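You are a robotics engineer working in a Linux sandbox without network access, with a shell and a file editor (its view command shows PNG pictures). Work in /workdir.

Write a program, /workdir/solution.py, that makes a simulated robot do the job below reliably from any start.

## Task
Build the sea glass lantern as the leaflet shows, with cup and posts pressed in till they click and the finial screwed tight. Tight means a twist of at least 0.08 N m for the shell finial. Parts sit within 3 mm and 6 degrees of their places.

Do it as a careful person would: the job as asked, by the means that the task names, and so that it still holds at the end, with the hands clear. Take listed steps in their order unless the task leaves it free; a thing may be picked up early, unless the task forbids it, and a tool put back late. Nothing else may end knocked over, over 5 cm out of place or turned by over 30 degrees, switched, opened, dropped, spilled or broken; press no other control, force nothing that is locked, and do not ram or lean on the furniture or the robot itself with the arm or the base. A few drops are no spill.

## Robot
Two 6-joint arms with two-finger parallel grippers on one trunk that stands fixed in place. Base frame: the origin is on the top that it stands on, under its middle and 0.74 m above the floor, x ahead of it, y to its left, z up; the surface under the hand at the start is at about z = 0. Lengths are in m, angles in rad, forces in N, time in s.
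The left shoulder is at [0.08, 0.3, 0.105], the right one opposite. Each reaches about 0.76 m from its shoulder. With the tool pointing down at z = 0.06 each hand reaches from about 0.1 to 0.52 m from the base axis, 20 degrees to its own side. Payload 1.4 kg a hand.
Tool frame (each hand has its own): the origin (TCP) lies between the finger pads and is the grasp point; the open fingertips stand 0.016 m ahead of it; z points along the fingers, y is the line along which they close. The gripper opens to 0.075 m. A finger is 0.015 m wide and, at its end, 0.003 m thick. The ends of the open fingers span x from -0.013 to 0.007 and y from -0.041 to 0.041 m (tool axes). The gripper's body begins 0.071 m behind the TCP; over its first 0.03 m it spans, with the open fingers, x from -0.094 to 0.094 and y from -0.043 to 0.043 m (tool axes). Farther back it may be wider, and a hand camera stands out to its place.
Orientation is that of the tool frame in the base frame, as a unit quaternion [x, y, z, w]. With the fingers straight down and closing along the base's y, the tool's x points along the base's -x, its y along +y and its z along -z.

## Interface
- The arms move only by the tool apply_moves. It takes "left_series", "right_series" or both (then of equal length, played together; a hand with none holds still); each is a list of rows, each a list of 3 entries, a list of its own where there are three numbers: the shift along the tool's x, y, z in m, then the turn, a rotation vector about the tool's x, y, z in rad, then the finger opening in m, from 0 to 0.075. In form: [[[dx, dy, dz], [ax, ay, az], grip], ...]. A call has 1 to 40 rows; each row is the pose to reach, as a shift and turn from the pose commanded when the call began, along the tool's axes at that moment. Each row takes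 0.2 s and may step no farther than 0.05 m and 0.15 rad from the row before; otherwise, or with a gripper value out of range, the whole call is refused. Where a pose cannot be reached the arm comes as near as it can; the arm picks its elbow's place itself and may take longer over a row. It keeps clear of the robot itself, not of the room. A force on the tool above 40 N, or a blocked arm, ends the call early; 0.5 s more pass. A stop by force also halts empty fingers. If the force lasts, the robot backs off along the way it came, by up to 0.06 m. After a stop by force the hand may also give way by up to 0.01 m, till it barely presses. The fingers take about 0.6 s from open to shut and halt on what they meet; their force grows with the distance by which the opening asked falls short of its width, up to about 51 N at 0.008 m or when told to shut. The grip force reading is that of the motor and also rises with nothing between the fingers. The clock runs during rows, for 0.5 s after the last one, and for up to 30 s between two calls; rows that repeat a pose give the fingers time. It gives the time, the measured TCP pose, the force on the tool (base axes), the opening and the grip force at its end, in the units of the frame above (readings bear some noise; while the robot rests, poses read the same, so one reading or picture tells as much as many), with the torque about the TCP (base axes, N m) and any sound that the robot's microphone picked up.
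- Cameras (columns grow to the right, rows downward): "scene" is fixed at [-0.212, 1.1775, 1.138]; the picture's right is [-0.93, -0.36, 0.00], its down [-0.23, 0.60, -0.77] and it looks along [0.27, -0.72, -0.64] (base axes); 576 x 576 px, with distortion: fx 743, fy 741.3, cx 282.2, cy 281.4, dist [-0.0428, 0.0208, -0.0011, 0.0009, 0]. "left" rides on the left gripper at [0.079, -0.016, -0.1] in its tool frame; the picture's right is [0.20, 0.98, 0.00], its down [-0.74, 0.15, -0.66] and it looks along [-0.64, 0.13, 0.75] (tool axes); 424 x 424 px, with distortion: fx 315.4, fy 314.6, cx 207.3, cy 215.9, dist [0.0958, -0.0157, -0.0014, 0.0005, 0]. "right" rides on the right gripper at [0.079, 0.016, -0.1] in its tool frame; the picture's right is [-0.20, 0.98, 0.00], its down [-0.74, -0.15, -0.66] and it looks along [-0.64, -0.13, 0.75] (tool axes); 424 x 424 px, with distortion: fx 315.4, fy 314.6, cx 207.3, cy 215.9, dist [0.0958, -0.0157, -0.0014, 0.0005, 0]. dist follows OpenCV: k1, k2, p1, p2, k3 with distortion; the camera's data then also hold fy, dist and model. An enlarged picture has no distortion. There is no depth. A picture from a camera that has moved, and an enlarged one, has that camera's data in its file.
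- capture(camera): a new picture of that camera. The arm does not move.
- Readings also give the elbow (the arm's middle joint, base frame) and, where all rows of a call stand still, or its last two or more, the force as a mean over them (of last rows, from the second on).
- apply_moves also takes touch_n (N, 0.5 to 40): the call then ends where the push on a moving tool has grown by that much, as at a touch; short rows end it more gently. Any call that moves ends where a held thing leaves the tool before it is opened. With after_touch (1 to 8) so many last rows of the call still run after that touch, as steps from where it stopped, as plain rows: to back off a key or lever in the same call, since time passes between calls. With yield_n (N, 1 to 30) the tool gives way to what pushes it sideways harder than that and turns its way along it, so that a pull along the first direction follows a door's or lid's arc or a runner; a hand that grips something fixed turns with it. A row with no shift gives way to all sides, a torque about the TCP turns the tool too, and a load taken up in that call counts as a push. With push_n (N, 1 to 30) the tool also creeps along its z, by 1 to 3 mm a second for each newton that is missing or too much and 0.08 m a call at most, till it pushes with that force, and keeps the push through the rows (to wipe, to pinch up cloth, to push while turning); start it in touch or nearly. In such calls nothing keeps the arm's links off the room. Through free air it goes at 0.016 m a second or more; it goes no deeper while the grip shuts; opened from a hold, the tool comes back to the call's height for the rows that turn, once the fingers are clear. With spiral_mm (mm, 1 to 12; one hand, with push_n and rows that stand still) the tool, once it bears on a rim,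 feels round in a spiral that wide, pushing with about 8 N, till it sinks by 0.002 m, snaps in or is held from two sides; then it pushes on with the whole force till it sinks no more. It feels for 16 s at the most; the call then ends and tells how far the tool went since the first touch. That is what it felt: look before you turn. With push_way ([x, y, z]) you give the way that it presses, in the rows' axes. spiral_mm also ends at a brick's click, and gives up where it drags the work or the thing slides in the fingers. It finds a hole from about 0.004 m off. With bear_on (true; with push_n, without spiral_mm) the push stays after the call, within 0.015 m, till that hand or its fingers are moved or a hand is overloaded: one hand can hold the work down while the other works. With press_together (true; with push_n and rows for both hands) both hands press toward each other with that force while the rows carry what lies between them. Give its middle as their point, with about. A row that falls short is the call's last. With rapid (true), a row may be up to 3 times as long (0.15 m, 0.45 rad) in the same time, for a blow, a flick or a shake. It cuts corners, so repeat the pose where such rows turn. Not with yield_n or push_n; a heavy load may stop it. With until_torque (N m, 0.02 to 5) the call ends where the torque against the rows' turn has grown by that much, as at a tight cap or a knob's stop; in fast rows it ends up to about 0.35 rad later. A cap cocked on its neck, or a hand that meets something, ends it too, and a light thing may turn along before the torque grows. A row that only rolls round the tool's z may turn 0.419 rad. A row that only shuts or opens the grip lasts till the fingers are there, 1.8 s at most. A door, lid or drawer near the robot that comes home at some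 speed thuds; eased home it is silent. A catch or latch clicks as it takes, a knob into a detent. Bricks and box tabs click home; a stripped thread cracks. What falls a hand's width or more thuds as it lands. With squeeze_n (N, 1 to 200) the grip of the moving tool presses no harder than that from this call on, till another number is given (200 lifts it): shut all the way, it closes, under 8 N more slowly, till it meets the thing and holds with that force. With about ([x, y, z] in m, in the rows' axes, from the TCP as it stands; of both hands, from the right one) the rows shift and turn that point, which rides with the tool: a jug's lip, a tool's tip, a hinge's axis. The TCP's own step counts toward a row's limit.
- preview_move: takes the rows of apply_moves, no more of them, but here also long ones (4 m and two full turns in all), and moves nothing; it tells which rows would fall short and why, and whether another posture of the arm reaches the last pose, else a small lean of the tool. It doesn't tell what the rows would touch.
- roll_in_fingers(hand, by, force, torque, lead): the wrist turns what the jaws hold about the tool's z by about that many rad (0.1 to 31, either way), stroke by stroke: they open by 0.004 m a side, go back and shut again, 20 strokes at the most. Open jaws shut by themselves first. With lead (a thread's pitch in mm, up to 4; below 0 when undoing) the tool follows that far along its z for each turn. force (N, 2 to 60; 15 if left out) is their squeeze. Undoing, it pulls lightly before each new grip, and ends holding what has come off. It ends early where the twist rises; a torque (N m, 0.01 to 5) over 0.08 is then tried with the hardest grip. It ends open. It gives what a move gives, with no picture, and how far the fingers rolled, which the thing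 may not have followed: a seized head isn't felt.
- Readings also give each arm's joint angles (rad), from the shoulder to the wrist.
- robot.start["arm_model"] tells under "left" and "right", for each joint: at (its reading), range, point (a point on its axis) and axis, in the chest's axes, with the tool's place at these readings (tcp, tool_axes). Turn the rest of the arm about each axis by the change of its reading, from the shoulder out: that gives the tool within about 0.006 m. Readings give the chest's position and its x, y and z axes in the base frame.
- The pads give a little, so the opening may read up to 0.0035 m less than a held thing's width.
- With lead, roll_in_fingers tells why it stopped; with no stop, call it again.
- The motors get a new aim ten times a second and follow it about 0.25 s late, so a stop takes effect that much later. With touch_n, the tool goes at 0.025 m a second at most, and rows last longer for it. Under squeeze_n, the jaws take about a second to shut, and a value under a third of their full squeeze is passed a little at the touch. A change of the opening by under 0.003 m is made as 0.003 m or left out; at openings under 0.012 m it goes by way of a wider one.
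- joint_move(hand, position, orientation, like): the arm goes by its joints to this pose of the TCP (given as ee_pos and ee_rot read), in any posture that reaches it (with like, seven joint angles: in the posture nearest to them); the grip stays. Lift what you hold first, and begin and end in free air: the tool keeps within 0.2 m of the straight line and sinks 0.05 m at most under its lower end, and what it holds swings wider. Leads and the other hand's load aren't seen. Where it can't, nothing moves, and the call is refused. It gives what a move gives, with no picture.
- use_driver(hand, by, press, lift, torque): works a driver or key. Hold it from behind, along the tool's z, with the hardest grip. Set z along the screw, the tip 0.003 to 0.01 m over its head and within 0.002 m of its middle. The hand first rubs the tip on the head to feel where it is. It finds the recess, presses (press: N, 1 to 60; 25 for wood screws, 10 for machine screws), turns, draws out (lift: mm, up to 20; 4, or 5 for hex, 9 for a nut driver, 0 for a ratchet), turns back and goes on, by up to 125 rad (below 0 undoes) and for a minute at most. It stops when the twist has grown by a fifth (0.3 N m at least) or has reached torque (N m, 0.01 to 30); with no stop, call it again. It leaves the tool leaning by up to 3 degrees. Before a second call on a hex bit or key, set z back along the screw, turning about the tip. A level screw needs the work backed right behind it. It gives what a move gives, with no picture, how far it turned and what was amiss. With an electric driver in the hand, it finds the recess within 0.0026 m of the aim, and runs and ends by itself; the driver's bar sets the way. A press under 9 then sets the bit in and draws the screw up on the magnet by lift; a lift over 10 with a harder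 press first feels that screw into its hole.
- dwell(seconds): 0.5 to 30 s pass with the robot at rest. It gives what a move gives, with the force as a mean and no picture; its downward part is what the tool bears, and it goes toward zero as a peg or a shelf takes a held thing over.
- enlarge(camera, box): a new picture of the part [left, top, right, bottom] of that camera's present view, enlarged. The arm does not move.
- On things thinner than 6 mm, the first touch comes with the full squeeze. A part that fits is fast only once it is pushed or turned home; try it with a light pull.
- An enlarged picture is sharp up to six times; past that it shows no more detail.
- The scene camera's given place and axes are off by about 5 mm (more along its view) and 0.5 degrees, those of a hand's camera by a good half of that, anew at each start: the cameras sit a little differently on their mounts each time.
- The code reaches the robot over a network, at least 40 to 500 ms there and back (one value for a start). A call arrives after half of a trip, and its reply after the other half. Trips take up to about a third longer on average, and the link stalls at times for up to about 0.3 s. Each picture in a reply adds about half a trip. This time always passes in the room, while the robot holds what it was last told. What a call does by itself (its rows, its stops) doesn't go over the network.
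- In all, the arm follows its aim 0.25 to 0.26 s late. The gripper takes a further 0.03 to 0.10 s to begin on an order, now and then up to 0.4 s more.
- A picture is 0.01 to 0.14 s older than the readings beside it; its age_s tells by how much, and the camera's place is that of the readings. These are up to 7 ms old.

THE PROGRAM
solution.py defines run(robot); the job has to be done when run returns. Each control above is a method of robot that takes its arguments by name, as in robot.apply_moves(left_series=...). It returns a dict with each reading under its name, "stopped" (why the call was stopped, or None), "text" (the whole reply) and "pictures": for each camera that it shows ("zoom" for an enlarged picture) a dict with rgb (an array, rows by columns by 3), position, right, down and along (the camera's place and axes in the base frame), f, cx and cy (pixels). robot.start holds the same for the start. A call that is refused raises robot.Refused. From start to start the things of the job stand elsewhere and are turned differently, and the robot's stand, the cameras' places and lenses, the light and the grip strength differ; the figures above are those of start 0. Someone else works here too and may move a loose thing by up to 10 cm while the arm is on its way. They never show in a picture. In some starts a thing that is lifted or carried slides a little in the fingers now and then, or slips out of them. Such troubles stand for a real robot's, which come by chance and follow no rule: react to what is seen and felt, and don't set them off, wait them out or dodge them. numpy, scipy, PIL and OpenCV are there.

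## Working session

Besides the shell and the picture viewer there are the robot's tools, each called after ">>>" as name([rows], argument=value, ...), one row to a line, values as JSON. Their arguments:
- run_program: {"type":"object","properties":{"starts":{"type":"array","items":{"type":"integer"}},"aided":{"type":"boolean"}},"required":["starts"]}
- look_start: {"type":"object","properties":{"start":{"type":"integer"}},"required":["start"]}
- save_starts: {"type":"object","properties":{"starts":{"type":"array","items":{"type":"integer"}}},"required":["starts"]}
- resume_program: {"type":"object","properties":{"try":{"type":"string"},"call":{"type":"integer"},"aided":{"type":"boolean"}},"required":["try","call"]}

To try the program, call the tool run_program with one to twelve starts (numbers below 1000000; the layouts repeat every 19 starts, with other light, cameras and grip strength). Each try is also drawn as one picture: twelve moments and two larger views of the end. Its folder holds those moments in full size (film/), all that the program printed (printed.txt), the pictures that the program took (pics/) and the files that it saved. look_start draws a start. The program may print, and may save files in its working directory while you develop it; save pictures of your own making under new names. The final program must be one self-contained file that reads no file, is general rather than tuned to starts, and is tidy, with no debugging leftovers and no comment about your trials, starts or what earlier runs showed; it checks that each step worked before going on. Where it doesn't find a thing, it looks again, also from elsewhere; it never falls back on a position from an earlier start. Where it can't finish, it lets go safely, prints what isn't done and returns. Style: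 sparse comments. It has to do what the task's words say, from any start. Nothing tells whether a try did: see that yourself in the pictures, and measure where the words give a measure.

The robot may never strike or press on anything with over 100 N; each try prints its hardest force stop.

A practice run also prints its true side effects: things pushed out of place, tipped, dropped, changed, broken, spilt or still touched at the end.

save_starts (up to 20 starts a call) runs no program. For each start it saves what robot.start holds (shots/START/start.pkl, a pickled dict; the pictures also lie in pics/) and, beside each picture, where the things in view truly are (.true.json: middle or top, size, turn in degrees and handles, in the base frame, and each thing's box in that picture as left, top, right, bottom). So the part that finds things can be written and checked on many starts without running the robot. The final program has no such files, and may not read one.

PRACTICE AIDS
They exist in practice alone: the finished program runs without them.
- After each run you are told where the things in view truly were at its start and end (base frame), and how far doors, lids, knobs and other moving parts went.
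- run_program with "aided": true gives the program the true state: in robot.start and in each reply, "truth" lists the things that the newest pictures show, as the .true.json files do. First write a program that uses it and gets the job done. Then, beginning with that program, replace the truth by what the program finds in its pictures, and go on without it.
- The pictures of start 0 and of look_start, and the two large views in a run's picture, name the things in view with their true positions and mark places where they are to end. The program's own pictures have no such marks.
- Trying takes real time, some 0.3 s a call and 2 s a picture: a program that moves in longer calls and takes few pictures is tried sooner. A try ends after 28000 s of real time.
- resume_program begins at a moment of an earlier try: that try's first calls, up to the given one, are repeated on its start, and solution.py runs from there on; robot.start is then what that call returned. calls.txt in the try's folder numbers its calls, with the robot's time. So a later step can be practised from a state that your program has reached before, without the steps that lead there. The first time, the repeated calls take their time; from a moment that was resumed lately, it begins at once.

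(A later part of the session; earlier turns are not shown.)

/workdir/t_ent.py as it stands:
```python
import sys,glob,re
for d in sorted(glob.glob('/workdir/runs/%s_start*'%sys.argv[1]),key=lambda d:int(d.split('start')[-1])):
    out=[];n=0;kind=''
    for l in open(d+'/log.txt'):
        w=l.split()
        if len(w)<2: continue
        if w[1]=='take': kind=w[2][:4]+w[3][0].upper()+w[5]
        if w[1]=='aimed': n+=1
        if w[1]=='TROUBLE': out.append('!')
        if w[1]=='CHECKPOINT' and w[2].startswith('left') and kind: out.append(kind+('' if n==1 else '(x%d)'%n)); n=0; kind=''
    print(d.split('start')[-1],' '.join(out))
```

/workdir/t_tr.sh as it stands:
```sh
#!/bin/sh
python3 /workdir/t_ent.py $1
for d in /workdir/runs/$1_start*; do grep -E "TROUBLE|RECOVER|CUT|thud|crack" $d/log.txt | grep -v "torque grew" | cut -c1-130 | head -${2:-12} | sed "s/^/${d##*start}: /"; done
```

>>> run_program(starts=[62,59,63,64,65,66,67,68,69,70,71,72])

```text
start 62: the program ran to its end; ended at 1304 s after 715 calls; force stops 0; side effects: none; picture: runs/029_start62/film.png
truly, at the start (base frame, m): lantern base middle [0.248, -0.122, 0.017], turned 23.0 degrees; sea glass pane middle [0.391, -0.284, 0.057], turned -9.0 degrees; sea glass pane middle [0.378, -0.362, 0.057], turned -9.0 degrees; sea glass pane middle [0.385, -0.323, 0.057], turned -9.0 degrees; sea glass pane middle [0.372, -0.402, 0.057], turned -9.0 degrees; votive candle middle [0.351, 0.052, 0.025], turned 4.0 degrees; top frame middle [0.185, 0.19, 0.006], turned -77.0 degrees; lantern roof middle [0.211, -0.364, 0.03], turned 100.0 degrees; corner post middle [0.34, 0.293, 0.07], turned -97.0 degrees; corner post middle [0.334, 0.244, 0.07], turned -97.0 degrees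; candle cup middle [0.442, -0.099, 0.012], turned 3.0 degrees; shell finial middle [0.222, -0.502, 0.014], turned -14.0 degrees; pane block middle [0.381, -0.343, 0.013], turned -99.0 degrees; post block middle [0.332, 0.219, 0.014], turned -97.0 degrees; lantern leaflet middle [0.603, -0.112, 0.133], turned -88.0 degrees; thumb nut middle [0.545, 0.51, 0.008], turned 90.0 degrees
truly, at the end (base frame, m): lantern base middle [0.243, -0.056, 0.017], turned 17.0 degrees; sea glass pane middle [0.228, -0.01, 0.075], turned 17.0 degrees; sea glass pane middle [0.257, -0.102, 0.075], turned 18.0 degrees; sea glass pane middle [0.197, -0.07, 0.075], turned 107.0 degrees; votive candle middle [0.242, -0.056, 0.062], turned -20.0 degrees; top frame middle [0.243, -0.056, 0.132], turned -73.0 degrees; lantern roof middle [0.243, -0.056, 0.16], turned -164.0 degrees; corner post middle [0.303, -0.087, 0.074], turned -163.0 degrees; corner post middle [0.211, -0.116, 0.074], turned -164.0 degrees; corner post middle [0.274, 0.004, 0.074], turned -162.0 degrees; shell finial middle [0.243, -0.056, 0.202], turned -109.0 degrees; post block middle [0.331, 0.219, 0.014], turned -96.0 degrees; pane block middle [0.381, -0.343, 0.013], turned -99.0 degrees; lantern leaflet middle [0.603, -0.112, 0.133], turned -88.0 degrees

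start 59: the program ran to its end; ended at 1077 s after 583 calls; force stops 0; side effects: none; picture: runs/029_start59/film.png
truly, at the start (base frame, m): lantern base middle [0.203, -0.104, 0.017], turned 6.0 degrees; sea glass pane middle [0.421, -0.287, 0.057], turned 13.0 degrees; sea glass pane middle [0.439, -0.365, 0.057], turned 13.0 degrees; sea glass pane middle [0.43, -0.326, 0.057], turned 13.0 degrees; sea glass pane middle [0.448, -0.404, 0.057], turned 13.0 degrees; votive candle middle [0.24, 0.032, 0.025], turned -134.0 degrees; top frame middle [0.201, 0.213, 0.006], turned 83.0 degrees; lantern roof middle [0.183, -0.277, 0.03], turned -173.0 degrees; corner post middle [0.377, 0.188, 0.07], turned -100.0 degrees; corner post middle [0.369, 0.139, 0.07], turned -100.0 degrees; corner post middle [0.36, 0.09, 0.07], turned -100.0 degrees; corner post middle [0.352, 0.04, 0.07], turned -100.0 degrees; candle cup middle [0.408, -0.159, 0.012], turned 162.0 degrees; shell finial middle [0.317, -0.3, 0.014], turned -106.0 degrees; pane block middle [0.435, -0.345, 0.013], turned -77.0 degrees; post block middle [0.364, 0.114, 0.014], turned -100.0 degrees
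truly, at the end (base frame, m): lantern base middle [0.203, -0.104, 0.017], turned 6.0 degrees; sea glass pane middle [0.198, -0.056, 0.075], turned 6.0 degrees; top frame middle [0.203, -0.104, 0.132], turned 5.0 degrees; lantern roof middle [0.203, -0.104, 0.16], turned -176.0 degrees; corner post middle [0.16, -0.156, 0.074], turned -174.0 degrees; corner post middle [0.246, -0.051, 0.074], turned -174.0 degrees; corner post middle [0.151, -0.061, 0.074], turned -174.0 degrees; shell finial middle [0.203, -0.104, 0.202], turned -75.0 degrees; pane block middle [0.434, -0.345, 0.013], turned -77.0 degrees; post block middle [0.364, 0.114, 0.014], turned -100.0 degrees; thumb nut middle [0.545, 0.51, 0.008], turned 90.0 degrees; wick bar middle [0.48, 0.58, 0.007], turned -90.0 degrees

start 63: the program ran to its end; ended at 1100 s after 562 calls; force stops 0; side effects: none; picture: runs/029_start63/film.png
truly, at the start (base frame, m): lantern base middle [0.297, 0.06, 0.017], turned 152.0 degrees; sea glass pane middle [0.447, -0.183, 0.057], turned -22.0 degrees; sea glass pane middle [0.417, -0.258, 0.057], turned -22.0 degrees; sea glass pane middle [0.432, -0.221, 0.057], turned -22.0 degrees; sea glass pane middle [0.402, -0.295, 0.057], turned -22.0 degrees; votive candle middle [0.19, 0.216, 0.025], turned 116.0 degrees; top frame middle [0.21, 0.405, 0.006], turned 66.0 degrees; lantern roof middle [0.209, -0.153, 0.03], turned -172.0 degrees; corner post middle [0.415, 0.38, 0.07], turned -117.0 degrees; corner post middle [0.393, 0.335, 0.07], turned -117.0 degrees; corner post middle [0.37, 0.291, 0.07], turned -117.0 degrees; corner post middle [0.348, 0.246, 0.07], turned -117.0 degrees; candle cup middle [0.467, -0.041, 0.012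], turned 111.0 degrees; shell finial middle [0.565, -0.286, 0.014], turned -55.0 degrees; pane block middle [0.425, -0.239, 0.013], turned -112.0 degrees; post block middle [0.381, 0.313, 0.014], turned -117.0 degrees
truly, at the end (base frame, m): lantern base middle [0.281, 0.043, 0.017], turned 110.0 degrees; sea glass pane middle [0.236, 0.026, 0.075], turned 110.0 degrees; sea glass pane middle [0.264, 0.088, 0.075], turned 21.0 degrees; top frame middle [0.281, 0.043, 0.132], turned -70.0 degrees; lantern roof middle [0.281, 0.043, 0.16], turned -161.0 degrees; corner post middle [0.309, 0.105, 0.074], turned -160.0 degrees; corner post middle [0.252, -0.019, 0.074], turned -160.0 degrees; corner post middle [0.219, 0.072, 0.074], turned -160.0 degrees; shell finial middle [0.281, 0.043, 0.202], turned -38.0 degrees; post block middle [0.381, 0.313, 0.014], turned -117.0 degrees; pane block middle [0.425, -0.239, 0.013], turned -112.0 degrees

start 64: the program ran to its end; ended at 1196 s after 656 calls; force stops 0; side effects: none; picture: runs/029_start64/film.png
truly, at the start (base frame, m): lantern base middle [0.158, -0.079, 0.017], turned -10.0 degrees; sea glass pane middle [0.366, -0.308, 0.057], turned 6.0 degrees; sea glass pane middle [0.374, -0.388, 0.057], turned 6.0 degrees; sea glass pane middle [0.37, -0.348, 0.057], turned 6.0 degrees; sea glass pane middle [0.378, -0.428, 0.057], turned 6.0 degrees; votive candle middle [0.509, 0.174, 0.025], turned -62.0 degrees; top frame middle [0.187, 0.149, 0.006], turned -48.0 degrees; lantern roof middle [0.23, -0.299, 0.03], turned 10.0 degrees; corner post middle [0.393, 0.286, 0.07], turned -100.0 degrees; corner post middle [0.384, 0.237, 0.07], turned -100.0 degrees; corner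 post middle [0.376, 0.188, 0.07], turned -100.0 degrees; corner post middle [0.368, 0.138, 0.07], turned -100.0 degrees; candle cup middle [0.424, 0.023, 0.012], turned 92.0 degrees; shell finial middle [0.356, -0.176, 0.014], turned -21.0 degrees; pane block middle [0.372, -0.368, 0.013], turned -84.0 degrees; post block middle [0.38, 0.212, 0.014], turned -100.0 degrees
truly, at the end (base frame, m): lantern base middle [0.22, -0.05, 0.017], turned 5.0 degrees; sea glass pane middle [0.224, -0.098, 0.075], turned 5.0 degrees; sea glass pane middle [0.172, -0.055, 0.075], turned 95.0 degrees; sea glass pane middle [0.215, -0.003, 0.075], turned 5.0 degrees; sea glass pane middle [0.268, -0.046, 0.075], turned 95.0 degrees; votive candle middle [0.22, -0.051, 0.062], turned -161.0 degrees; top frame middle [0.22, -0.05, 0.132], turned -86.0 degrees; lantern roof middle [0.22, -0.05, 0.16], turned 93.0 degrees; corner post middle [0.272, -0.094, 0.074], turned -175.0 degrees; corner post middle [0.176, -0.102, 0.074], turned -175.0 degrees; corner post middle [0.168, -0.006, 0.074], turned -175.0 degrees; shell finial middle [0.22, -0.05, 0.202], turned -56.0 degrees; pane block middle [0.372, -0.368, 0.013], turned -84.0 degrees; post block middle [0.38, 0.212, 0.014], turned -99.0 degrees; lantern leaflet middle [0.582, -0.102, 0.133], turned -86.0 degrees

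start 65: the program ran to its end; ended at 1076 s after 587 calls; force stops 0; side effects: none; picture: runs/029_start65/film.png
truly, at the start (base frame, m): lantern base middle [0.335, -0.05, 0.017], turned -3.0 degrees; sea glass pane middle [0.451, -0.305, 0.057], turned -9.0 degrees; sea glass pane middle [0.438, -0.384, 0.057], turned -9.0 degrees; sea glass pane middle [0.445, -0.344, 0.057], turned -9.0 degrees; sea glass pane middle [0.432, -0.423, 0.057], turned -9.0 degrees; votive candle middle [0.481, 0.247, 0.025], turned 5.0 degrees; top frame middle [0.22, 0.228, 0.006], turned 104.0 degrees; lantern roof middle [0.292, -0.278, 0.03], turned -94.0 degrees; corner post middle [0.401, 0.293, 0.07], turned -98.0 degrees; corner post middle [0.394, 0.244, 0.07], turned -98.0 degrees; corner post middle [0.387, 0.194, 0.07], turned -98.0 degrees; corner post middle [0.38, 0.145, 0.07], turned -98.0 degrees; candle cup middle [0.473, -0.111, 0.012], turned -20.0 degrees; shell finial middle [0.113, -0.186, 0.014], turned -25.0 degrees; pane block middle [0.441, -0.364, 0.013], turned -99.0 degrees; post block middle [0.391, 0.219, 0.014], turned -98.0 degrees
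truly, at the end (base frame, m): lantern base middle [0.335, -0.05, 0.017], turned -3.0 degrees; sea glass pane middle [0.333, -0.098, 0.075], turned -3.0 degrees; sea glass pane middle [0.337, -0.002, 0.075], turned -3.0 degrees; sea glass pane middle [0.383, -0.052, 0.075], turned 87.0 degrees; votive candle middle [0.336, -0.05, 0.062], turned 31.0 degrees; top frame middle [0.335, -0.05, 0.132], turned -3.0 degrees; lantern roof middle [0.335, -0.05, 0.16], turned 176.0 degrees; corner post middle [0.381, -0.1, 0.074], turned 178.0 degrees; corner post middle [0.285, -0.096, 0.074], turned 177.0 degrees; corner post middle [0.289, 0.0, 0.074], turned 178.0 degrees; candle cup middle [0.335, -0.05, 0.038], turned 10.0 degrees; shell finial middle [0.335, -0.05, 0.202], turned -55.0 degrees; post block middle [0.39, 0.219, 0.014], turned -98.0 degrees; pane block middle [0.441, -0.364, 0.013], turned -99.0 degrees; thumb nut middle [0.545, 0.51, 0.008], turned 90.0 degrees; wick bar middle [0.48, 0.58, 0.007], turned -90.0 degrees

start 66: the program ran to its end; ended at 1103 s after 626 calls; force stops 0; side effects: none; picture: runs/029_start66/film.png
truly, at the start (base frame, m): lantern base middle [0.284, -0.199, 0.017], turned 84.0 degrees; sea glass pane middle [0.36, -0.345, 0.057], turned 0.0 degrees; sea glass pane middle [0.36, -0.425, 0.057], turned 0.0 degrees; sea glass pane middle [0.36, -0.385, 0.057], turned 0.0 degrees; sea glass pane middle [0.361, -0.465, 0.057], turned 0.0 degrees; votive candle middle [0.386, -0.028, 0.025], turned 43.0 degrees; top frame middle [0.228, 0.206, 0.006], turned 30.0 degrees; lantern roof middle [0.206, -0.368, 0.03], turned 113.0 degrees; corner post middle [0.424, 0.238, 0.07], turned -106.0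 degrees; corner post middle [0.41, 0.19, 0.07], turned -106.0 degrees; corner post middle [0.396, 0.142, 0.07], turned -106.0 degrees; corner post middle [0.382, 0.094, 0.07], turned -106.0 degrees; candle cup middle [0.27, -0.016, 0.012], turned 174.0 degrees; shell finial middle [0.603, -0.475, 0.014], turned -172.0 degrees; post block middle [0.403, 0.166, 0.014], turned -106.0 degrees; pane block middle [0.36, -0.405, 0.013], turned -90.0 degrees
truly, at the end (base frame, m): lantern base middle [0.283, -0.153, 0.017], turned 88.0 degrees; sea glass pane middle [0.281, -0.201, 0.075], turned -2.0 degrees; sea glass pane middle [0.331, -0.155, 0.075], turned 88.0 degrees; sea glass pane middle [0.285, -0.105, 0.075], turned -2.0 degrees; sea glass pane middle [0.235, -0.151, 0.075], turned 88.0 degrees; top frame middle [0.283, -0.153, 0.132], turned -3.0 degrees; lantern roof middle [0.283, -0.153, 0.16], turned 176.0 degrees; corner post middle [0.233, -0.199, 0.074], turned 178.0 degrees; corner post middle [0.329, -0.203, 0.074], turned 178.0 degrees; corner post middle [0.333, -0.107, 0.074], turned 178.0 degrees; corner post middle [0.237, -0.103, 0.074], turned 178.0 degrees; shell finial middle [0.283, -0.153, 0.202], turned -153.0 degrees; pane block middle [0.36, -0.406, 0.013], turned -90.0 degrees; post block middle [0.402, 0.166, 0.014], turned -106.0 degrees

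start 67: the program ran to its end; ended at 1023 s after 567 calls; force stops 0; side effects: none; picture: runs/029_start67/film.png
truly, at the start (base frame, m): lantern base middle [0.343, 0.023, 0.017], turned -111.0 degrees; sea glass pane middle [0.434, -0.21, 0.057], turned -7.0 degrees; sea glass pane middle [0.424, -0.289, 0.057], turned -7.0 degrees; sea glass pane middle [0.429, -0.249, 0.057], turned -7.0 degrees; sea glass pane middle [0.419, -0.329, 0.057], turned -7.0 degrees; votive candle middle [0.471, 0.128, 0.025], turned 10.0 degrees; top frame middle [0.239, 0.359, 0.006], turned -97.0 degrees; lantern roof middle [0.143, -0.078, 0.03], turned -60.0 degrees; corner post middle [0.392, 0.329, 0.07], turned -87.0 degrees; corner post middle [0.395, 0.279, 0.07], turned -87.0 degrees; corner post middle [0.398, 0.229, 0.07], turned -87.0 degrees; corner post middle [0.401, 0.179, 0.07], turned -87.0 degrees; candle cup middle [0.392, -0.116, 0.012], turned 112.0 degrees; shell finial middle [0.261, -0.224, 0.014], turned -81.0 degrees; pane block middle [0.426, -0.269, 0.013], turned -97.0 degrees; post block middle [0.396, 0.254, 0.014], turned -87.0 degrees
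truly, at the end (base frame, m): lantern base middle [0.331, 0.031, 0.017], turned -82.0 degrees; sea glass pane middle [0.323, 0.079, 0.075], turned 8.0 degrees; sea glass pane middle [0.283, 0.024, 0.075], turned 98.0 degrees; sea glass pane middle [0.337, -0.017, 0.075], turned 8.0 degrees; sea glass pane middle [0.379, 0.038, 0.075], turned 98.0 degrees; top frame middle [0.331, 0.031, 0.132], turned 98.0 degrees; lantern roof middle [0.331, 0.031, 0.16], turned -84.0 degrees; corner post middle [0.276, 0.072, 0.074], turned -171.0 degrees; corner post middle [0.29, -0.023, 0.074], turned -172.0 degrees; corner post middle [0.385, -0.009, 0.074], turned -172.0 degrees; shell finial middle [0.331, 0.031, 0.202], turned -122.0 degrees; post block middle [0.396, 0.254, 0.014], turned -87.0 degrees; pane block middle [0.426, -0.269, 0.013], turned -97.0 degrees

start 68: the program ran to its end; ended at 1103 s after 538 calls; force stops 0; side effects: none; picture: runs/029_start68/film.png
truly, at the start (base frame, m): lantern base middle [0.366, 0.029, 0.017], turned 91.0 degrees; sea glass pane middle [0.446, -0.186, 0.057], turned -15.0 degrees; sea glass pane middle [0.425, -0.263, 0.057], turned -15.0 degrees; sea glass pane middle [0.436, -0.224, 0.057], turned -15.0 degrees; sea glass pane middle [0.415, -0.302, 0.057], turned -15.0 degrees; top frame middle [0.216, 0.369, 0.006], turned -140.0 degrees; lantern roof middle [0.214, -0.364, 0.03], turned 103.0 degrees; corner post middle [0.419, 0.366, 0.07], turned -84.0 degrees; corner post middle [0.425, 0.316, 0.07], turned -84.0 degrees; corner post middle [0.43, 0.267, 0.07], turned -84.0 degrees; corner post middle [0.435, 0.217, 0.07], turned -84.0 degrees; candle cup middle [0.274, -0.145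, 0.012], turned -91.0 degrees; shell finial middle [0.131, -0.24, 0.014], turned 164.0 degrees; post block middle [0.427, 0.292, 0.014], turned -84.0 degrees; pane block middle [0.43, -0.244, 0.013], turned -105.0 degrees; lantern leaflet middle [0.616, 0.019, 0.133], turned -90.0 degrees
truly, at the end (base frame, m): lantern base middle [0.366, 0.029, 0.017], turned 91.0 degrees; sea glass pane middle [0.366, 0.077, 0.075], turned 1.0 degrees; sea glass pane middle [0.367, -0.019, 0.075], turned 1.0 degrees; sea glass pane middle [0.414, 0.03, 0.075], turned 91.0 degrees; top frame middle [0.366, 0.029, 0.132], turned 90.0 degrees; lantern roof middle [0.366, 0.029, 0.16], turned -91.0 degrees; corner post middle [0.317, 0.076, 0.074], turned -89.0 degrees; corner post middle [0.319, -0.02, 0.074], turned -179.0 degrees; corner post middle [0.415, -0.018, 0.074], turned -89.0 degrees; shell finial middle [0.366, 0.029, 0.202], turned -68.0 degrees; post block middle [0.427, 0.292, 0.014], turned -84.0 degrees; pane block middle [0.43, -0.244, 0.013], turned -105.0 degrees

start 69: the program ran to its end; ended at 1270 s after 539 calls; force stops 0; side effects: none; picture: runs/029_start69/film.png
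truly, at the start (base frame, m): lantern base middle [0.381, -0.127, 0.017], turned 169.0 degrees; sea glass pane middle [0.448, -0.296, 0.057], turned -17.0 degrees; sea glass pane middle [0.425, -0.373, 0.057], turned -17.0 degrees; sea glass pane middle [0.436, -0.335, 0.057], turned -17.0 degrees; sea glass pane middle [0.414, -0.411, 0.057], turned -17.0 degrees; votive candle middle [0.546, 0.243, 0.025], turned -154.0 degrees; top frame middle [0.261, 0.264, 0.006], turned -137.0 degrees; lantern roof middle [0.192, -0.197, 0.03], turned 81.0 degrees; corner post middle [0.404, 0.284, 0.07], turned -92.0 degrees; corner post middle [0.403, 0.234, 0.07], turned -92.0 degrees; corner post middle [0.401, 0.184, 0.07], turned -92.0 degrees; corner post middle [0.399, 0.134, 0.07], turned -92.0 degrees; candle cup middle [0.203, -0.01, 0.012], turned -116.0 degrees; shell finial middle [0.296, -0.374, 0.014], turned 127.0 degrees; pane block middle [0.431, -0.354, 0.013], turned -107.0 degrees; post block middle [0.402, 0.209, 0.014], turned -92.0 degrees
truly, at the end (base frame, m): lantern base middle [0.336, -0.041, 0.017], turned 179.0 degrees; sea glass pane middle [0.336, 0.007, 0.075], turned 0.0 degrees; sea glass pane middle [0.288, -0.04, 0.075], turned 89.0 degrees; top frame middle [0.336, -0.041, 0.132], turned 89.0 degrees; lantern roof middle [0.336, -0.041, 0.16], turned 88.0 degrees; corner post middle [0.289, 0.008, 0.074], turned 180.0 degrees; corner post middle [0.288, -0.088, 0.074], turned 180.0 degrees; corner post middle [0.385, 0.007, 0.074], turned -91.0 degrees; shell finial middle [0.336, -0.041, 0.202], turned -141.0 degrees; pane block middle [0.431, -0.354, 0.013], turned -107.0 degrees; post block middle [0.401, 0.209, 0.014],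 turned -92.0 degrees; lantern leaflet middle [0.619, -0.09, 0.133], turned -90.0 degrees; thumb nut middle [0.545, 0.51, 0.008], turned 90.0 degrees; wick bar middle [0.48, 0.58, 0.007], turned -90.0 degrees

start 70: the program ran to its end; ended at 1061 s after 592 calls; force stops 0; side effects: none; picture: runs/029_start70/film.png
truly, at the start (base frame, m): lantern base middle [0.371, 0.022, 0.017], turned -55.0 degrees; sea glass pane middle [0.319, -0.143, 0.057], turned 6.0 degrees; sea glass pane middle [0.327, -0.223, 0.057], turned 6.0 degrees; sea glass pane middle [0.323, -0.183, 0.057], turned 6.0 degrees; sea glass pane middle [0.331, -0.262, 0.057], turned 6.0 degrees; votive candle middle [0.115, 0.092, 0.025], turned 175.0 degrees; top frame middle [0.209, 0.384, 0.006], turned 63.0 degrees; lantern roof middle [0.111, -0.102, 0.03], turned -6.0 degrees; corner post middle [0.416, 0.372, 0.07], turned -75.0 degrees; corner post middle [0.429, 0.323, 0.07], turned -75.0 degrees; corner post middle [0.442, 0.275, 0.07], turned -75.0 degrees; corner post middle [0.455, 0.227, 0.07], turned -75.0 degrees; candle cup middle [0.222, 0.234, 0.012], turned -8.0 degrees; shell finial middle [0.57, -0.289, 0.014], turned 170.0 degrees; post block middle [0.436, 0.299, 0.014], turned -75.0 degrees; pane block middle [0.325, -0.203, 0.013], turned -84.0 degrees
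truly, at the end (base frame, m): lantern base middle [0.342, 0.023, 0.017], turned -77.0 degrees; sea glass pane middle [0.331, 0.07, 0.075], turned 13.0 degrees; top frame middle [0.342, 0.023, 0.132], turned -78.0 degrees; lantern roof middle [0.342, 0.023, 0.16], turned 11.0 degrees; corner post middle [0.284, 0.059, 0.074], turned -167.0 degrees; corner post middle [0.378, 0.08, 0.074], turned -167.0 degrees; shell finial middle [0.342, 0.023, 0.202], turned -120.0 degrees; pane block middle [0.325, -0.203, 0.013], turned -84.0 degrees; post block middle [0.436, 0.299, 0.014], turned -75.0 degrees

start 71: the program ran to its end; ended at 1329 s after 766 calls; force stops 0; side effects: none; picture: runs/029_start71/film.png
truly, at the start (base frame, m): lantern base middle [0.347, -0.046, 0.017], turned 172.0 degrees; sea glass pane middle [0.414, -0.268, 0.057], turned 4.0 degrees; sea glass pane middle [0.42, -0.348, 0.057], turned 4.0 degrees; sea glass pane middle [0.417, -0.308, 0.057], turned 4.0 degrees; sea glass pane middle [0.423, -0.388, 0.057], turned 4.0 degrees; votive candle middle [0.158, -0.087, 0.025], turned 90.0 degrees; top frame middle [0.258, 0.209, 0.006], turned 37.0 degrees; lantern roof middle [0.268, -0.262, 0.03], turned 148.0 degrees; corner post middle [0.452, 0.269, 0.07], turned -101.0 degrees; corner post middle [0.443, 0.22, 0.07], turned -101.0 degrees; corner post middle [0.433, 0.171, 0.07], turned -101.0 degrees; candle cup middle [0.203, 0.355, 0.012], turned -117.0 degrees; shell finial middle [0.549, -0.371, 0.014], turned -45.0 degrees; pane block middle [0.418, -0.328, 0.013], turned -86.0 degrees; post block middle [0.438, 0.195, 0.014], turned -101.0 degrees; thumb nut middle [0.545, 0.51, 0.008], turned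 90.0 degrees
truly, at the end (base frame, m): lantern base middle [0.347, -0.046, 0.017], turned 172.0 degrees; sea glass pane middle [0.34, -0.093, 0.075], turned -7.0 degrees; sea glass pane middle [0.394, -0.052, 0.075], turned 82.0 degrees; sea glass pane middle [0.299, -0.04, 0.075], turned 82.0 degrees; top frame middle [0.347, -0.046, 0.132], turned 82.0 degrees; lantern roof middle [0.347, -0.046, 0.16], turned -99.0 degrees; corner post middle [0.388, -0.099, 0.074], turned -98.0 degrees; corner post middle [0.293, -0.087, 0.074], turned 173.0 degrees; corner post middle [0.401, -0.004, 0.074], turned -97.0 degrees; corner post middle [0.306, 0.008, 0.074], turned -98.0 degrees; shell finial middle [0.347, -0.046, 0.202], turned -157.0 degrees; pane block middle [0.418, -0.328, 0.013], turned -86.0 degrees; post block middle [0.438, 0.195, 0.014], turned -101.0 degrees; thumb nut middle [0.545, 0.51, 0.008], turned 90.0 degrees; wick bar middle [0.48, 0.58, 0.007], turned -90.0 degrees; wick pin middle [0.569, 0.589, 0.066], turned 90.0 degrees

start 72: the program ran to its end; ended at 1056 s after 535 calls; force stops 0; side effects: none; picture: runs/029_start72/film.png
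truly, at the start (base frame, m): lantern base middle [0.323, -0.076, 0.017], turned 84.0 degrees; sea glass pane middle [0.449, -0.291, 0.057], turned -4.0 degrees; sea glass pane middle [0.444, -0.371, 0.057], turned -4.0 degrees; sea glass pane middle [0.447, -0.331, 0.057], turned -4.0 degrees; sea glass pane middle [0.442, -0.411, 0.057], turned -4.0 degrees; votive candle middle [0.32, 0.169, 0.025], turned -72.0 degrees; top frame middle [0.204, 0.224, 0.006], turned 99.0 degrees; lantern roof middle [0.203, -0.238, 0.03], turned 163.0 degrees; corner post middle [0.411, 0.28, 0.07], turned -91.0 degrees; corner post middle [0.41, 0.23, 0.07], turned -91.0 degrees; corner post middle [0.409, 0.18, 0.07], turned -91.0 degrees; corner post middle [0.409, 0.13, 0.07], turned -91.0 degrees; candle cup middle [0.529, 0.202, 0.012], turned 173.0 degrees; pane block middle [0.445, -0.351, 0.013], turned -94.0 degrees; post block middle [0.41, 0.205, 0.014], turned -91.0 degrees; thumb nut middle [0.545, 0.51, 0.008], turned 90.0 degrees
truly, at the end (base frame, m): lantern base middle [0.323, -0.076, 0.017], turned 84.0 degrees; sea glass pane middle [0.327, -0.028, 0.075], turned -5.0 degrees; sea glass pane middle [0.275, -0.072, 0.075], turned 84.0 degrees; sea glass pane middle [0.318, -0.123, 0.075], turned -6.0 degrees; sea glass pane middle [0.371, -0.081, 0.075], turned 84.0 degrees; votive candle middle [0.323, -0.076, 0.062], turned -48.0 degrees; top frame middle [0.323, -0.076, 0.132], turned -6.0 degrees; lantern roof middle [0.323, -0.076, 0.16], turned -97.0 degrees; corner post middle [0.28, -0.023, 0.074], turned 174.0 degrees; corner post middle [0.27, -0.119, 0.074], turned 175.0 degrees; corner post middle [0.366, -0.128, 0.074], turned 175.0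 degrees; shell finial middle [0.323, -0.076, 0.202], turned -89.0 degrees; post block middle [0.409, 0.205, 0.014], turned -91.0 degrees; pane block middle [0.445, -0.351, 0.013], turned -94.0 degrees; thumb nut middle [0.545, 0.51, 0.008], turned 90.0 degrees; wick bar middle [0.48, 0.58, 0.007], turned -90.0 degrees
```

```bash
cd /workdir && ./t_tr.sh 029 14; grep -h "lifts roof" runs/029_*/log.txt
```

```text
59 ! cupR10 candR5 postL15 postL15(x2) postL20 postL25(x2) paneR36 paneR41 paneR36 paneR36 framL20 roofL30 finiR25
62 cupR35(x3) candL10 postL10 postL10 postL20 postL20 paneR26 paneR31 paneR36 paneR46 framL20 roofR30 finiR45
63 cupR10 candL10 postL15 postL15 postL15 postL20 paneR31 paneR46 paneR26 paneR36 framL20 roofL30 finiR25
64 cupL10 candL15 postL15 postL15 postL20 postL20 paneR36 paneR41 paneR31 paneR36 framL20 roofR35(x2) finiR15
65 cupR10 candL15 postL15 postL20 postL20 postL30 paneR31 paneR41 paneR31 paneR41 framL25 ! roofR35 finiR35
66 cupR0 candR0 postL20 postL30 postR45(x4) postL55 paneR26 paneR31 paneR41 paneR45 framR20 roofR35(x2) finiR15
67 cupR10 candL10 postL10 postL15 postL15 postL25 paneR36 paneR46 paneR36 paneR46 framL20 roofR35 finiR15
68 cupR10 candL10 postL15 postL20 postL20 postL25 paneR36 paneR51 paneR36 paneR46 framL25 roofR35 finiR30
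69 cupR0 ! candL30 postL15 postL20 postL20 postL30 paneR31 paneR36 paneR31 paneR41 framL25 roofL35 finiR15
70 cupL5 candL10 postL15 postL20(x2) postL20 postL25(x2) paneR31 paneR41 paneR36 paneR51 framL20 roofL30 finiR21
71 cupL10 ! candR5 postL15 postL20 postL20 postL55(x4) paneR30 paneR46 paneR31 paneR36 framL25 roofR35 finiR18
72 cupL10 candL15 postL15 postL20 postL25 postL55 paneR31 paneR41 paneR31 paneR41 framL25 roofR35 finiR35
59:   93 TROUBLE the cup was not where it should be
59:   93 RECOVER cup None [ 0.41 -0.16 -0.  ]
63:    0    call 1 left CUT out of reach left hand out of reach, approached as far as the arm can: row 2 (row 2: joint 4 at its end (1
65:  735    call 271 right CUT stopped in row 7 (right hand): the held thing left the tool; the commanded pose is now the measured one
65:  735 TROUBLE the roof was not where it should be
65:  735 RECOVER roof right [ 0.29 -0.28  0.03]
66:  512    call 182 left CUT stopped in row 3 (left hand): the arm was blocked; the commanded pose is now the measured one heard: sna
69:  225 TROUBLE the candle was not where it should be
69:  225 RECOVER candle None [0.55 0.24 0.  ]
70:  136    call 28 right CUT out of reach right hand out of reach, approached as far as the arm can: row 14 (row 14: the arm would me
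70:  138    call 29 right CUT out of reach right hand out of reach, approached as far as the arm can: row 1 (row 1: the arm would meet
70:  139    call 30 right CUT out of reach right hand out of reach, approached as far as the arm can: row 1 (row 1: the arm would meet
70:  140    call 31 right CUT out of reach right hand out of reach, approached as far as the arm can: row 1 (row 1: the arm would meet
71:  438 TROUBLE the candle was not where it should be
71:  438 RECOVER candle None [ 0.16 -0.09  0.  ]
71:  715    call 228 left CUT stopped in row 3 (left hand): the arm was blocked; the commanded pose is now the measured one heard: sna
```

```bash
cd /workdir && grep -n "call 28 right" -B12 -A22 runs/029_start70/log.txt | cut -c1-330; cat src/d_spot.py
```

```text
68- 116    see 37 left base 1.00 n200 s1 OK
69- 116    edge 37 left None
70- 118 explore left [ 0.11 -0.1   0.04] [] ['roof']
71- 119    see 38 left roof 0.96 n163 s1 OK
72- 119    see 38 left pane block 0.96 n146 s3 OK
73- 120    edge 38 left None
74- 120 CHECKPOINT survey call 60
75- 121 base from [371.44  22.61] by [ -70.      0.     -0.01   -0.38    0.28 -325.04]
76- 121 take base right tilt 0 [ 0.67  0.65  1.34  1.16  0.01 -0.05] 
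77- 125    see 39 right base 1.00 n295 s2 OK
78- 128    see 40 right base 1.00 n241 s2 OK
79- 132    miss [ 0.64 -0.59  0.37 -0.02  4.78  0.84] gap 11.3 52.2
80: 136    call 28 right CUT out of reach right hand out of reach, approached as far as the arm can: row 14 (row 14: the arm would meet the other arm; short by 0.004 m and 0.017 rad)
81- 138    call 29 right CUT out of reach right hand out of reach, approached as far as the arm can: row 1 (row 1: the arm would meet the other arm; short by 0.008 m and 0.035 rad)
82- 139    call 30 right CUT out of reach right hand out of reach, approached as far as the arm can: row 1 (row 1: the arm would meet the other arm; short by 0.009 m and 0.017 rad)
83- 140    call 31 right CUT out of reach right hand out of reach, approached as far as the arm can: row 1 (row 1: the arm would meet the other arm; short by 0.009 m and 0.017 rad)
84- 147    see 41 right base 0.99 n340 s1 OK
85- 147 base missed by [ 39.49   0.62   0.01   0.    -0.19 -75.11]
86- 148 take cup left tilt 5 [-0.35 -0.16  2.41  0.82  0.    0.05] 
87- 151    see 42 left cup 0.99 n289 s1 OK
88- 153    see 43 left cup 0.99 n344 s1 OK
89- 157    miss [ 0.02 -0.03  0.44  0.03  3.08 -0.74] gap 46.0 35.9
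90- 159    hover [-0.77  0.62  1.24  1.21 -0.02 -0.06] tilt 5
91- 164    anchored [ -7.63  -9.25  15.93 -16.23   0.22  -4.08]
92- 168    see 44 left base 0.99 n206 s1 OK
93- 168    see 44 left cup 0.90 n150 s1 OK
94- 168    sight left [True, True] [-1.89 -0.71 25.91  0.59 -3.23 -2.08] +-0.48
95- 170    see 45 scene base 0.93 n319 s3 OK
96- 170    see 45 scene cup 0.97 n98 s1 OK
97- 170    sight scene [True, True] [-2.04 -0.61 25.87  2.01 -0.75 -2.15] +-0.33
98- 175    see 46 left base 1.00 n63 s0 OK
99- 175    see 46 left cup 0.95 n274 s2 OK
100- 175    sight left [True, True] [ 0.81 -0.39 11.63 -0.16  3.98  1.09] +-0.54
101- 176    see 47 scene base 0.89 n311 s0 OK
102- 177    see 47 scene cup 0.90 n93 s0 OK


# ---------------------------------------------------------------- spotting things that are not yet known

# Colours as log red/green, log blue/green and log green, beside those of the table's wood: middle and spread.
WOOD = np.array([0.23, -0.42, 5.05])
COLOURS = {'wood': ((0, 0, -0.1), (0.035, 0.055, 0.35)), 'slate': ((-0.21, 0.36, 0), (0.04, 0.05, 0.25)),
           'white': ((-0.15, 0.27, 0.25), (0.05, 0.06, 0.2)), 'shell': ((-0.07, 0.15, -0.15), (0.04, 0.05, 0.35)),
           'copper': ((0.45, -0.35, -0.7), (0.1, 0.2, 0.5)), 'wax': ((0.32, -0.85, -0.3), (0.1, 0.35, 0.35)),
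           'brass': ((0.22, -1.05, -0.65), (0.09, 0.35, 0.45)), 'blue': ((-0.35, 0.76, -0.85), (0.12, 0.14, 0.25)),
           'green': ((-0.6, -0.4, -0.55), (0.28, 0.22, 0.25))}
# For each kind its colours, the width and height of the patch that they make, and how far off its middle that may lie.
Patch = collections.namedtuple('Patch', 'colours width height reach')
PATCHES = {'leaflet': Patch(('white', 'shell'), 0.12, 0.13, 0.2), 'base': Patch(('slate',), 0.04, 0.02, 0.05),
           'roof': Patch(('copper',), 0.03, 0.02, 0.04), 'pane block': Patch(('blue', 'green'), 0.05, 0.06, 0.08),
           'post block': Patch(('shell', 'white'), 0.05, 0.07, 0.1), 'frame': Patch(('white',), 0.05, 0.01, 0.07),
           'candle': Patch(('wax',), 0.015, 0.025, 0.025), 'cup': Patch(('brass', 'white'), 0.015, 0.015, 0.025),
           'finial': Patch(('shell', 'white', 'brass'), 0.012, 0.014, 0.025), 'post': Patch(('shell', 'white'), 0.025, 0.01, 0.05),
           'pane': Patch(('blue', 'green'), 0.03, 0.003, 0.05)}
# The tilts in degrees at which things can lie, besides standing.
LYING = {'post': (90,), 'candle': (90,), 'finial': (90, 119.6)}
# The leaflet faces the robot, within this range.
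LEAFLET_TURN = 0.7
CELL = 0.005
FLOOR_GRID = np.stack(np.meshgrid(np.arange(-0.1, 1.1, CELL), np.arange(-0.9, 0.6, CELL), [0.0]), -1)[:, :, 0]


def tints(picture, pixels):
    logs = np.log(picture.tone ** 2 + 2)
    red, green, blue = np.moveaxis(cv2.remap(logs, pixels.astype(np.float32), None, cv2.INTER_LINEAR, borderMode=cv2.BORDER_REPLICATE), -1, 0)
    return np.stack([red - green, blue - green, green], -1)


def likeness(tint, colours):
    """How surely the tints are of one of the colours rather than of bare wood or anything else."""
    def odds(colour):
        middle, width = COLOURS[colour]
        return np.exp(-0.5 * (((tint - middle) / width) ** 2).sum(-1))

    best = np.max([odds(colour) for colour in colours], 0)
    return best / (best + odds('wood') + 0.03)


def tints_of(world, picture, bodies):
    """The tints of what shows of some bodies."""
    eye = world.pose(world.cameras[picture.camera])
    points = np.vstack([apply(world.pose(body), 0.9 * body.shape.skin + 0.1 * body.shape.middle) for body in bodies])
    pixels = picture.pixels(eye, points)
    pixels = pixels[picture.shows(pixels) & ~world.hidden(points, picture.camera, eye[:3, 3], bodies)]
    return tints(picture, pixels[None])[0] if len(pixels) else np.zeros((0, 3))


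class Scan:
    """The colours of a picture, laid out on the plane of the table; what is known there is blanked."""

    def __init__(self, world, picture):
        self.world, self.picture = world, picture
        eye = world.pose(world.cameras[picture.camera])
        self.eye, pixels = eye[:3, 3], picture.pixels(eye, FLOOR_GRID)
        self.bare = picture.shows(pixels, 1) & (apply(inverse(eye), FLOOR_GRID)[..., 2] > 0.05)
        self.tint = tints(picture, np.clip(pixels, 0, picture.size))
        self.blank_known()
        wood = self.tint[self.bare & world.on_table(FLOOR_GRID) & (np.abs(self.tint - WOOD) < (0.13, 0.15, 0.7)).all(-1)]
        self.wood = np.median(wood, 0) if len(wood) > 200 else WOOD

    def blank_known(self):
        coarse = self.bare[::2, ::2].copy()
        coarse[coarse] = ~self.world.hidden(FLOOR_GRID[::2, ::2][coarse] + 0.001 * UP, self.picture.camera, self.eye)
        self.bare &= cv2.resize(coarse.astype(np.uint8), self.bare.shape[::-1], interpolation=cv2.INTER_NEAREST) > 0

    def patches(self, kind, count):
        """The middles of the patches on the table that have the colours and the size of a kind of thing, the best first."""
        colours, width, height, _ = PATCHES[kind]
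        middles = self.eye + (FLOOR_GRID - self.eye) * (1 - height / self.eye[2])
        bare = (cv2.erode(self.bare.astype(np.uint8), np.ones((3, 3))) > 0) & self.world.on_table(middles)
        like = np.zeros(bare.shape, np.float32)
        like[bare] = likeness(self.tint[bare] - self.wood, colours)
        score = cv2.GaussianBlur(like, (0, 0), width / CELL) - 0.8 * cv2.GaussianBlur(like, (0, 0), 2 * width / CELL)
        peaks = (score >= cv2.dilate(score, np.ones((int(width / CELL) * 2 + 1,) * 2))) & (score > 0.05)
        order = np.argsort(-score[peaks])[:count]
        self.scores = score[peaks][order]  # DEBUG
        return middles[peaks][order]


def rests_of(kind):
    """The poses in which a thing can rest on the table, with its middle over the origin."""
    shape, rests = SHAPES[kind], [np.eye(4)]
    for tilt in LYING.get(kind, ()):
        R = axis_turn(1, tilt * DEGREE)
        rests.append(pose((*-(R @ shape.middle)[:2], -(shape.corners @ R[2]).min()), R))
    return rests


def match(world, picture, body, spot):
    """Put a body in the resting pose near a spot in which its edges meet the picture's best."""
    eye = world.pose(world.cameras[picture.camera])
    scale = picture.f / np.linalg.norm(spot - eye[:3, 3])
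    cell = min((1, 1.5, 2, 3, 4), key=lambda cell: abs(cell - body.shape.radius * scale / 35))
    step = 2.5 * cell / (body.shape.radius * scale)
    poses, outlines = [], []
    for rest in rests_of(body.kind):
        period = max(body.shape.period, step) if abs(rest[2, 2]) > 0.99 else 2 * math.pi
        period = LEAFLET_TURN if body.kind == 'leaflet' else period
        for yaw in np.linspace(-period / 2, period / 2, int(period / step + 0.999), endpoint=False):
            poses.append(flat_pose(*spot[:2], 0, yaw) @ rest)
            world.put(body, poses[-1], np.zeros(6))
            sight = Sight(world, picture, world.family(body), 3 * cell, -500, covers=False)
            outlines.append((sight.pixels, sight.normals))
    scores, shifts = picture.shift_scores(outlines, cell, PATCHES[body.kind].reach * scale)
    counts = np.array([len(pixels) for pixels, _ in outlines])
    scores *= (counts / max(counts.max(), 1))[:, None, None] ** 0.2
    k, row, column = np.unravel_index(scores.argmax(), scores.shape)
    ray = picture.rays(eye, picture.pixels(eye, spot) + shifts[row, column])[0]
    moved = eye[:3, 3] + ray * (spot[2] - eye[2, 3]) / min(ray[2], -1e-3)
    world.put(body, shifted(poses[k], moved - spot), spread(0.04, 0.0002, 0.1, 8), about=flat_pose(*moved[:2]))


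def table_edge(world, picture):
    """Where the table ends on the right, if the picture shows it."""
    eye = world.pose(world.cameras[picture.camera])
    for y in np.arange(-0.44, -0.68, -0.003):
        points = np.linspace((0, y, 0), (0.7, y, 0), 70)
        pixels = picture.pixels(eye, points)
        seen = picture.shows(pixels) & (apply(inverse(eye), points)[:, 2] > 0.05)
        pixels = pixels[seen & ~world.hidden(points, picture.camera, eye[:3, 3])] if seen.sum() > 20 else ()
        if len(pixels) > 20:
            offsets, worth = picture.edges_across(pixels, np.tile(unit(pixels[-1] - pixels[0])[::-1] * (-1, 1), (len(pixels), 1)), 4)
            if ((worth > 0.5) & (np.abs(offsets) < 2)).any(1).mean() > 0.75:
                return y
    return None
```

```bash
cd /workdir && sed -n 100,219p src/b_shape.py
```

```text
        return (chosen * random.dirichlet(np.ones(3), count)[..., None]).sum(1)

    def edges_from(self, eye):
        """The edges, with the outlines that the round walls have from this eye."""
        outlines = []
        for r0, z0, r1, z1 in self.cones:
            cosine = (r0 + (r1 - r0) * (eye[2] - z0) / (z1 - z0)) / max(math.hypot(*eye[:2]), 1e-6)
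            if abs(cosine) < 1:
                for a in math.atan2(eye[1], eye[0]) + np.array([-1, 1]) * math.acos(cosine):
                    outlines.append([(r * math.cos(a), r * math.sin(a), z) for r, z in ((r0, z0), (r1, z1))])
        return np.vstack([self.edges, np.reshape(outlines, (-1, 2, 3))])

    def hides(self, points, eye, grow=-0.0002):
        hidden = passes_near(points, eye, self.middle, self.radius + 2 * abs(grow))
        if hidden.any():
            hidden[hidden] = np.any([solid.hides(points[hidden], eye, grow) for solid in self.solids], 0)
        return hidden

    def distance(self, points):
        return np.min([s.distance(points) for s in self.hull], 0)


# ---------------------------------------------------------------- the kit

BASE_TOP = 0.026
PITCH = 0.048
SOCKET = 0.0105
SOCKET_FLOOR = 0.012
POST_SHOULDER = 0.114
POST_LENGTH = 0.124
PANE_HALF = 0.0435
PANE_HEIGHT = 0.098
FRAME_HEIGHT = 0.012
ROOF_EAVE = 0.0095
ROOF_TOP = 0.0505
STUD_TIP = 0.0585
CUP_FLOOR = 0.011
CUP_HEIGHT = 0.024


def base_shape():
    pin = [(0.00375, BASE_TOP), (0.00375, 0.0318), (0.0026, 0.033)]
    solids = [box((-0.07, 0.07), (-0.07, 0.07), (0.002, SOCKET_FLOOR)), turned(pin, 12)]
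    for strip in ((-0.07, -PITCH - SOCKET), (SOCKET - PITCH, PITCH - SOCKET), (PITCH + SOCKET, 0.07)):
        solids += [box(strip, (-0.07, 0.07), (0.002, BASE_TOP)), box((-0.07, 0.07), strip, (0.002, BASE_TOP))]
    edges = cage(square(0.07, 0.002), square(0.07, BASE_TOP))
    for x, y, _ in square(PITCH, 0):
        edges += loop(square(SOCKET, BASE_TOP, x, y))
    return Shape(solids, edges, cones=walls(pin), hull=[box((-0.07, 0.07), (-0.07, 0.07), (0, BASE_TOP)), solids[1]])


def post_shape():
    pin = [(0.0029, 0.112), (0.0029, 0.121), (0.0012, POST_LENGTH)]
    middle = (0.00597, 0.00597)
    bars = quarters(square(0.00403, BASE_TOP - SOCKET_FLOOR, *middle), square(0.00403, 0.11, *middle), square(0.00262, POST_SHOULDER, *middle))
    foot = [square(0.01, 0), square(0.01, BASE_TOP - SOCKET_FLOOR)]
    edges = loop(foot[0]) + list(zip(*foot))
    for bar in bars:
        edges += list(zip(bar[[0, 1, 3]], bar[[4, 5, 7]])) + cage(bar[4:8], bar[8:])
    solids = [box((-0.004, 0.004), (-0.004, 0.004), (0, 0.112)), turned(pin, 12), Solid(*foot)] + [Solid(bar) for bar in bars]
    return Shape(solids, edges, cones=walls(pin), hull=[Solid(square(0.01, 0), square(0.01, POST_SHOULDER)), solids[1]])


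def pane_shape():
    half = [(PANE_HALF - 0.003, 0), (PANE_HALF, 0.003), (PANE_HALF, PANE_HEIGHT - 0.003), (PANE_HALF - 0.003, PANE_HEIGHT)]
    faces = [np.array([(x, y, z) for x, z in half + [(-x, z) for x, z in half[::-1]]]) for y in (-0.0015, 0.0015)]
    return Shape([Solid(*faces)], loop(faces[0]) + loop(faces[1]), period=math.pi)


def frame_shape():
    bars = quarters(list(itertools.product((0.0392, 0.061), (-0.061, 0.061), (0, FRAME_HEIGHT))))
    edges = [e for half in (0.0392, 0.061) for e in cage(square(half, 0), square(half, FRAME_HEIGHT))]
    for x, y, _ in square(PITCH, 0):
        edges += loop(square(0.00365, FRAME_HEIGHT, x, y))
    return Shape([Solid(bar) for bar in bars], edges)


def roof_shape():
    levels = [square(0.055, ROOF_EAVE), square(0.017, 0.0307), square(0.017, ROOF_TOP)]
    stud = [(0.0029, ROOF_TOP), (0.0029, STUD_TIP)]
    solids = [Solid(*levels[:2]), Solid(*levels[1:]), turned(stud, 12), Solid(square(0.037, 0), square(0.038, ROOF_EAVE))]
    return Shape(solids, cage(*levels), rings=stud, cones=walls(stud))


def cup_shape():
    outer, inner = circle(0.0235, 0, 18), circle(0.0223, 0, 18)
    wall = [(0.0235, 0.009), (0.0235, CUP_HEIGHT)]
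    foot = turned([(0.0115, 0), (0.0115, 0.009)])
    solids = [foot, turned([wall[0], (0.0235, CUP_FLOOR)])]
    solids += [Solid([p + z * UP for p in (outer[k], outer[k - 1], inner[k], inner[k - 1]) for _, z in wall]) for k in range(18)]
    return Shape(solids, rings=wall + [(0.022, CUP_HEIGHT), (0.0115, 0)], cones=walls(wall), hull=[foot, turned(wall)], period=0)


def candle_shape():
    wall = [(0.02, 0.0008), (0.02, 0.0492)]
    return Shape([turned(wall, 36)], rings=wall, cones=walls(wall), period=0)


def finial_shape():
    collar = [(0.0125, 0), (0.0125, 0.011)]
    shell = [(0.0124, 0.011), (0.0138, 0.0145), (0.0138, 0.0222), (0.0014, 0.044)]
    return Shape([turned(collar), turned(shell)], rings=collar + [(0.0041, 0), shell[2]], cones=walls(collar) + walls(shell), period=0)


def block_shape(half_x, half_y, height):
    levels = [rectangle(half_x, half_y, z) for z in (0, height)]
    return Shape([Solid(*levels)], cage(*levels), period=math.pi)


def leaflet_shape():
    sheet = np.array([(-0.0965, 0.209, 0.004), (-0.0965, -0.209, 0.004), (0.056, -0.209, 0.265), (0.056, 0.209, 0.265)])
    return Shape([Solid(sheet, rectangle(0.0965, 0.209, 0))], loop(sheet), period=2 * math.pi)


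SHAPES = {'base': base_shape(), 'post': post_shape(), 'pane': pane_shape(), 'frame': frame_shape(), 'roof': roof_shape(),
          'cup': cup_shape(), 'candle': candle_shape(), 'finial': finial_shape(), 'leaflet': leaflet_shape(),
          'post block': block_shape(0.1, 0.03, 0.028), 'pane block': block_shape(0.085, 0.052, 0.026)}
KIT = ('leaflet', 'base', 'roof', 'pane block', 'post block', 'frame', 'candle', 'cup', 'finial')
RACKS = {'post block': ('post', [flat_pose(x, 0, 0.008) for x in (-0.075, -0.025, 0.025, 0.075)]),
         'pane block': ('pane', [flat_pose(x, 0, 0.008, math.pi / 2) for x in (-0.06, -0.02, 0.02, 0.06)])}
```

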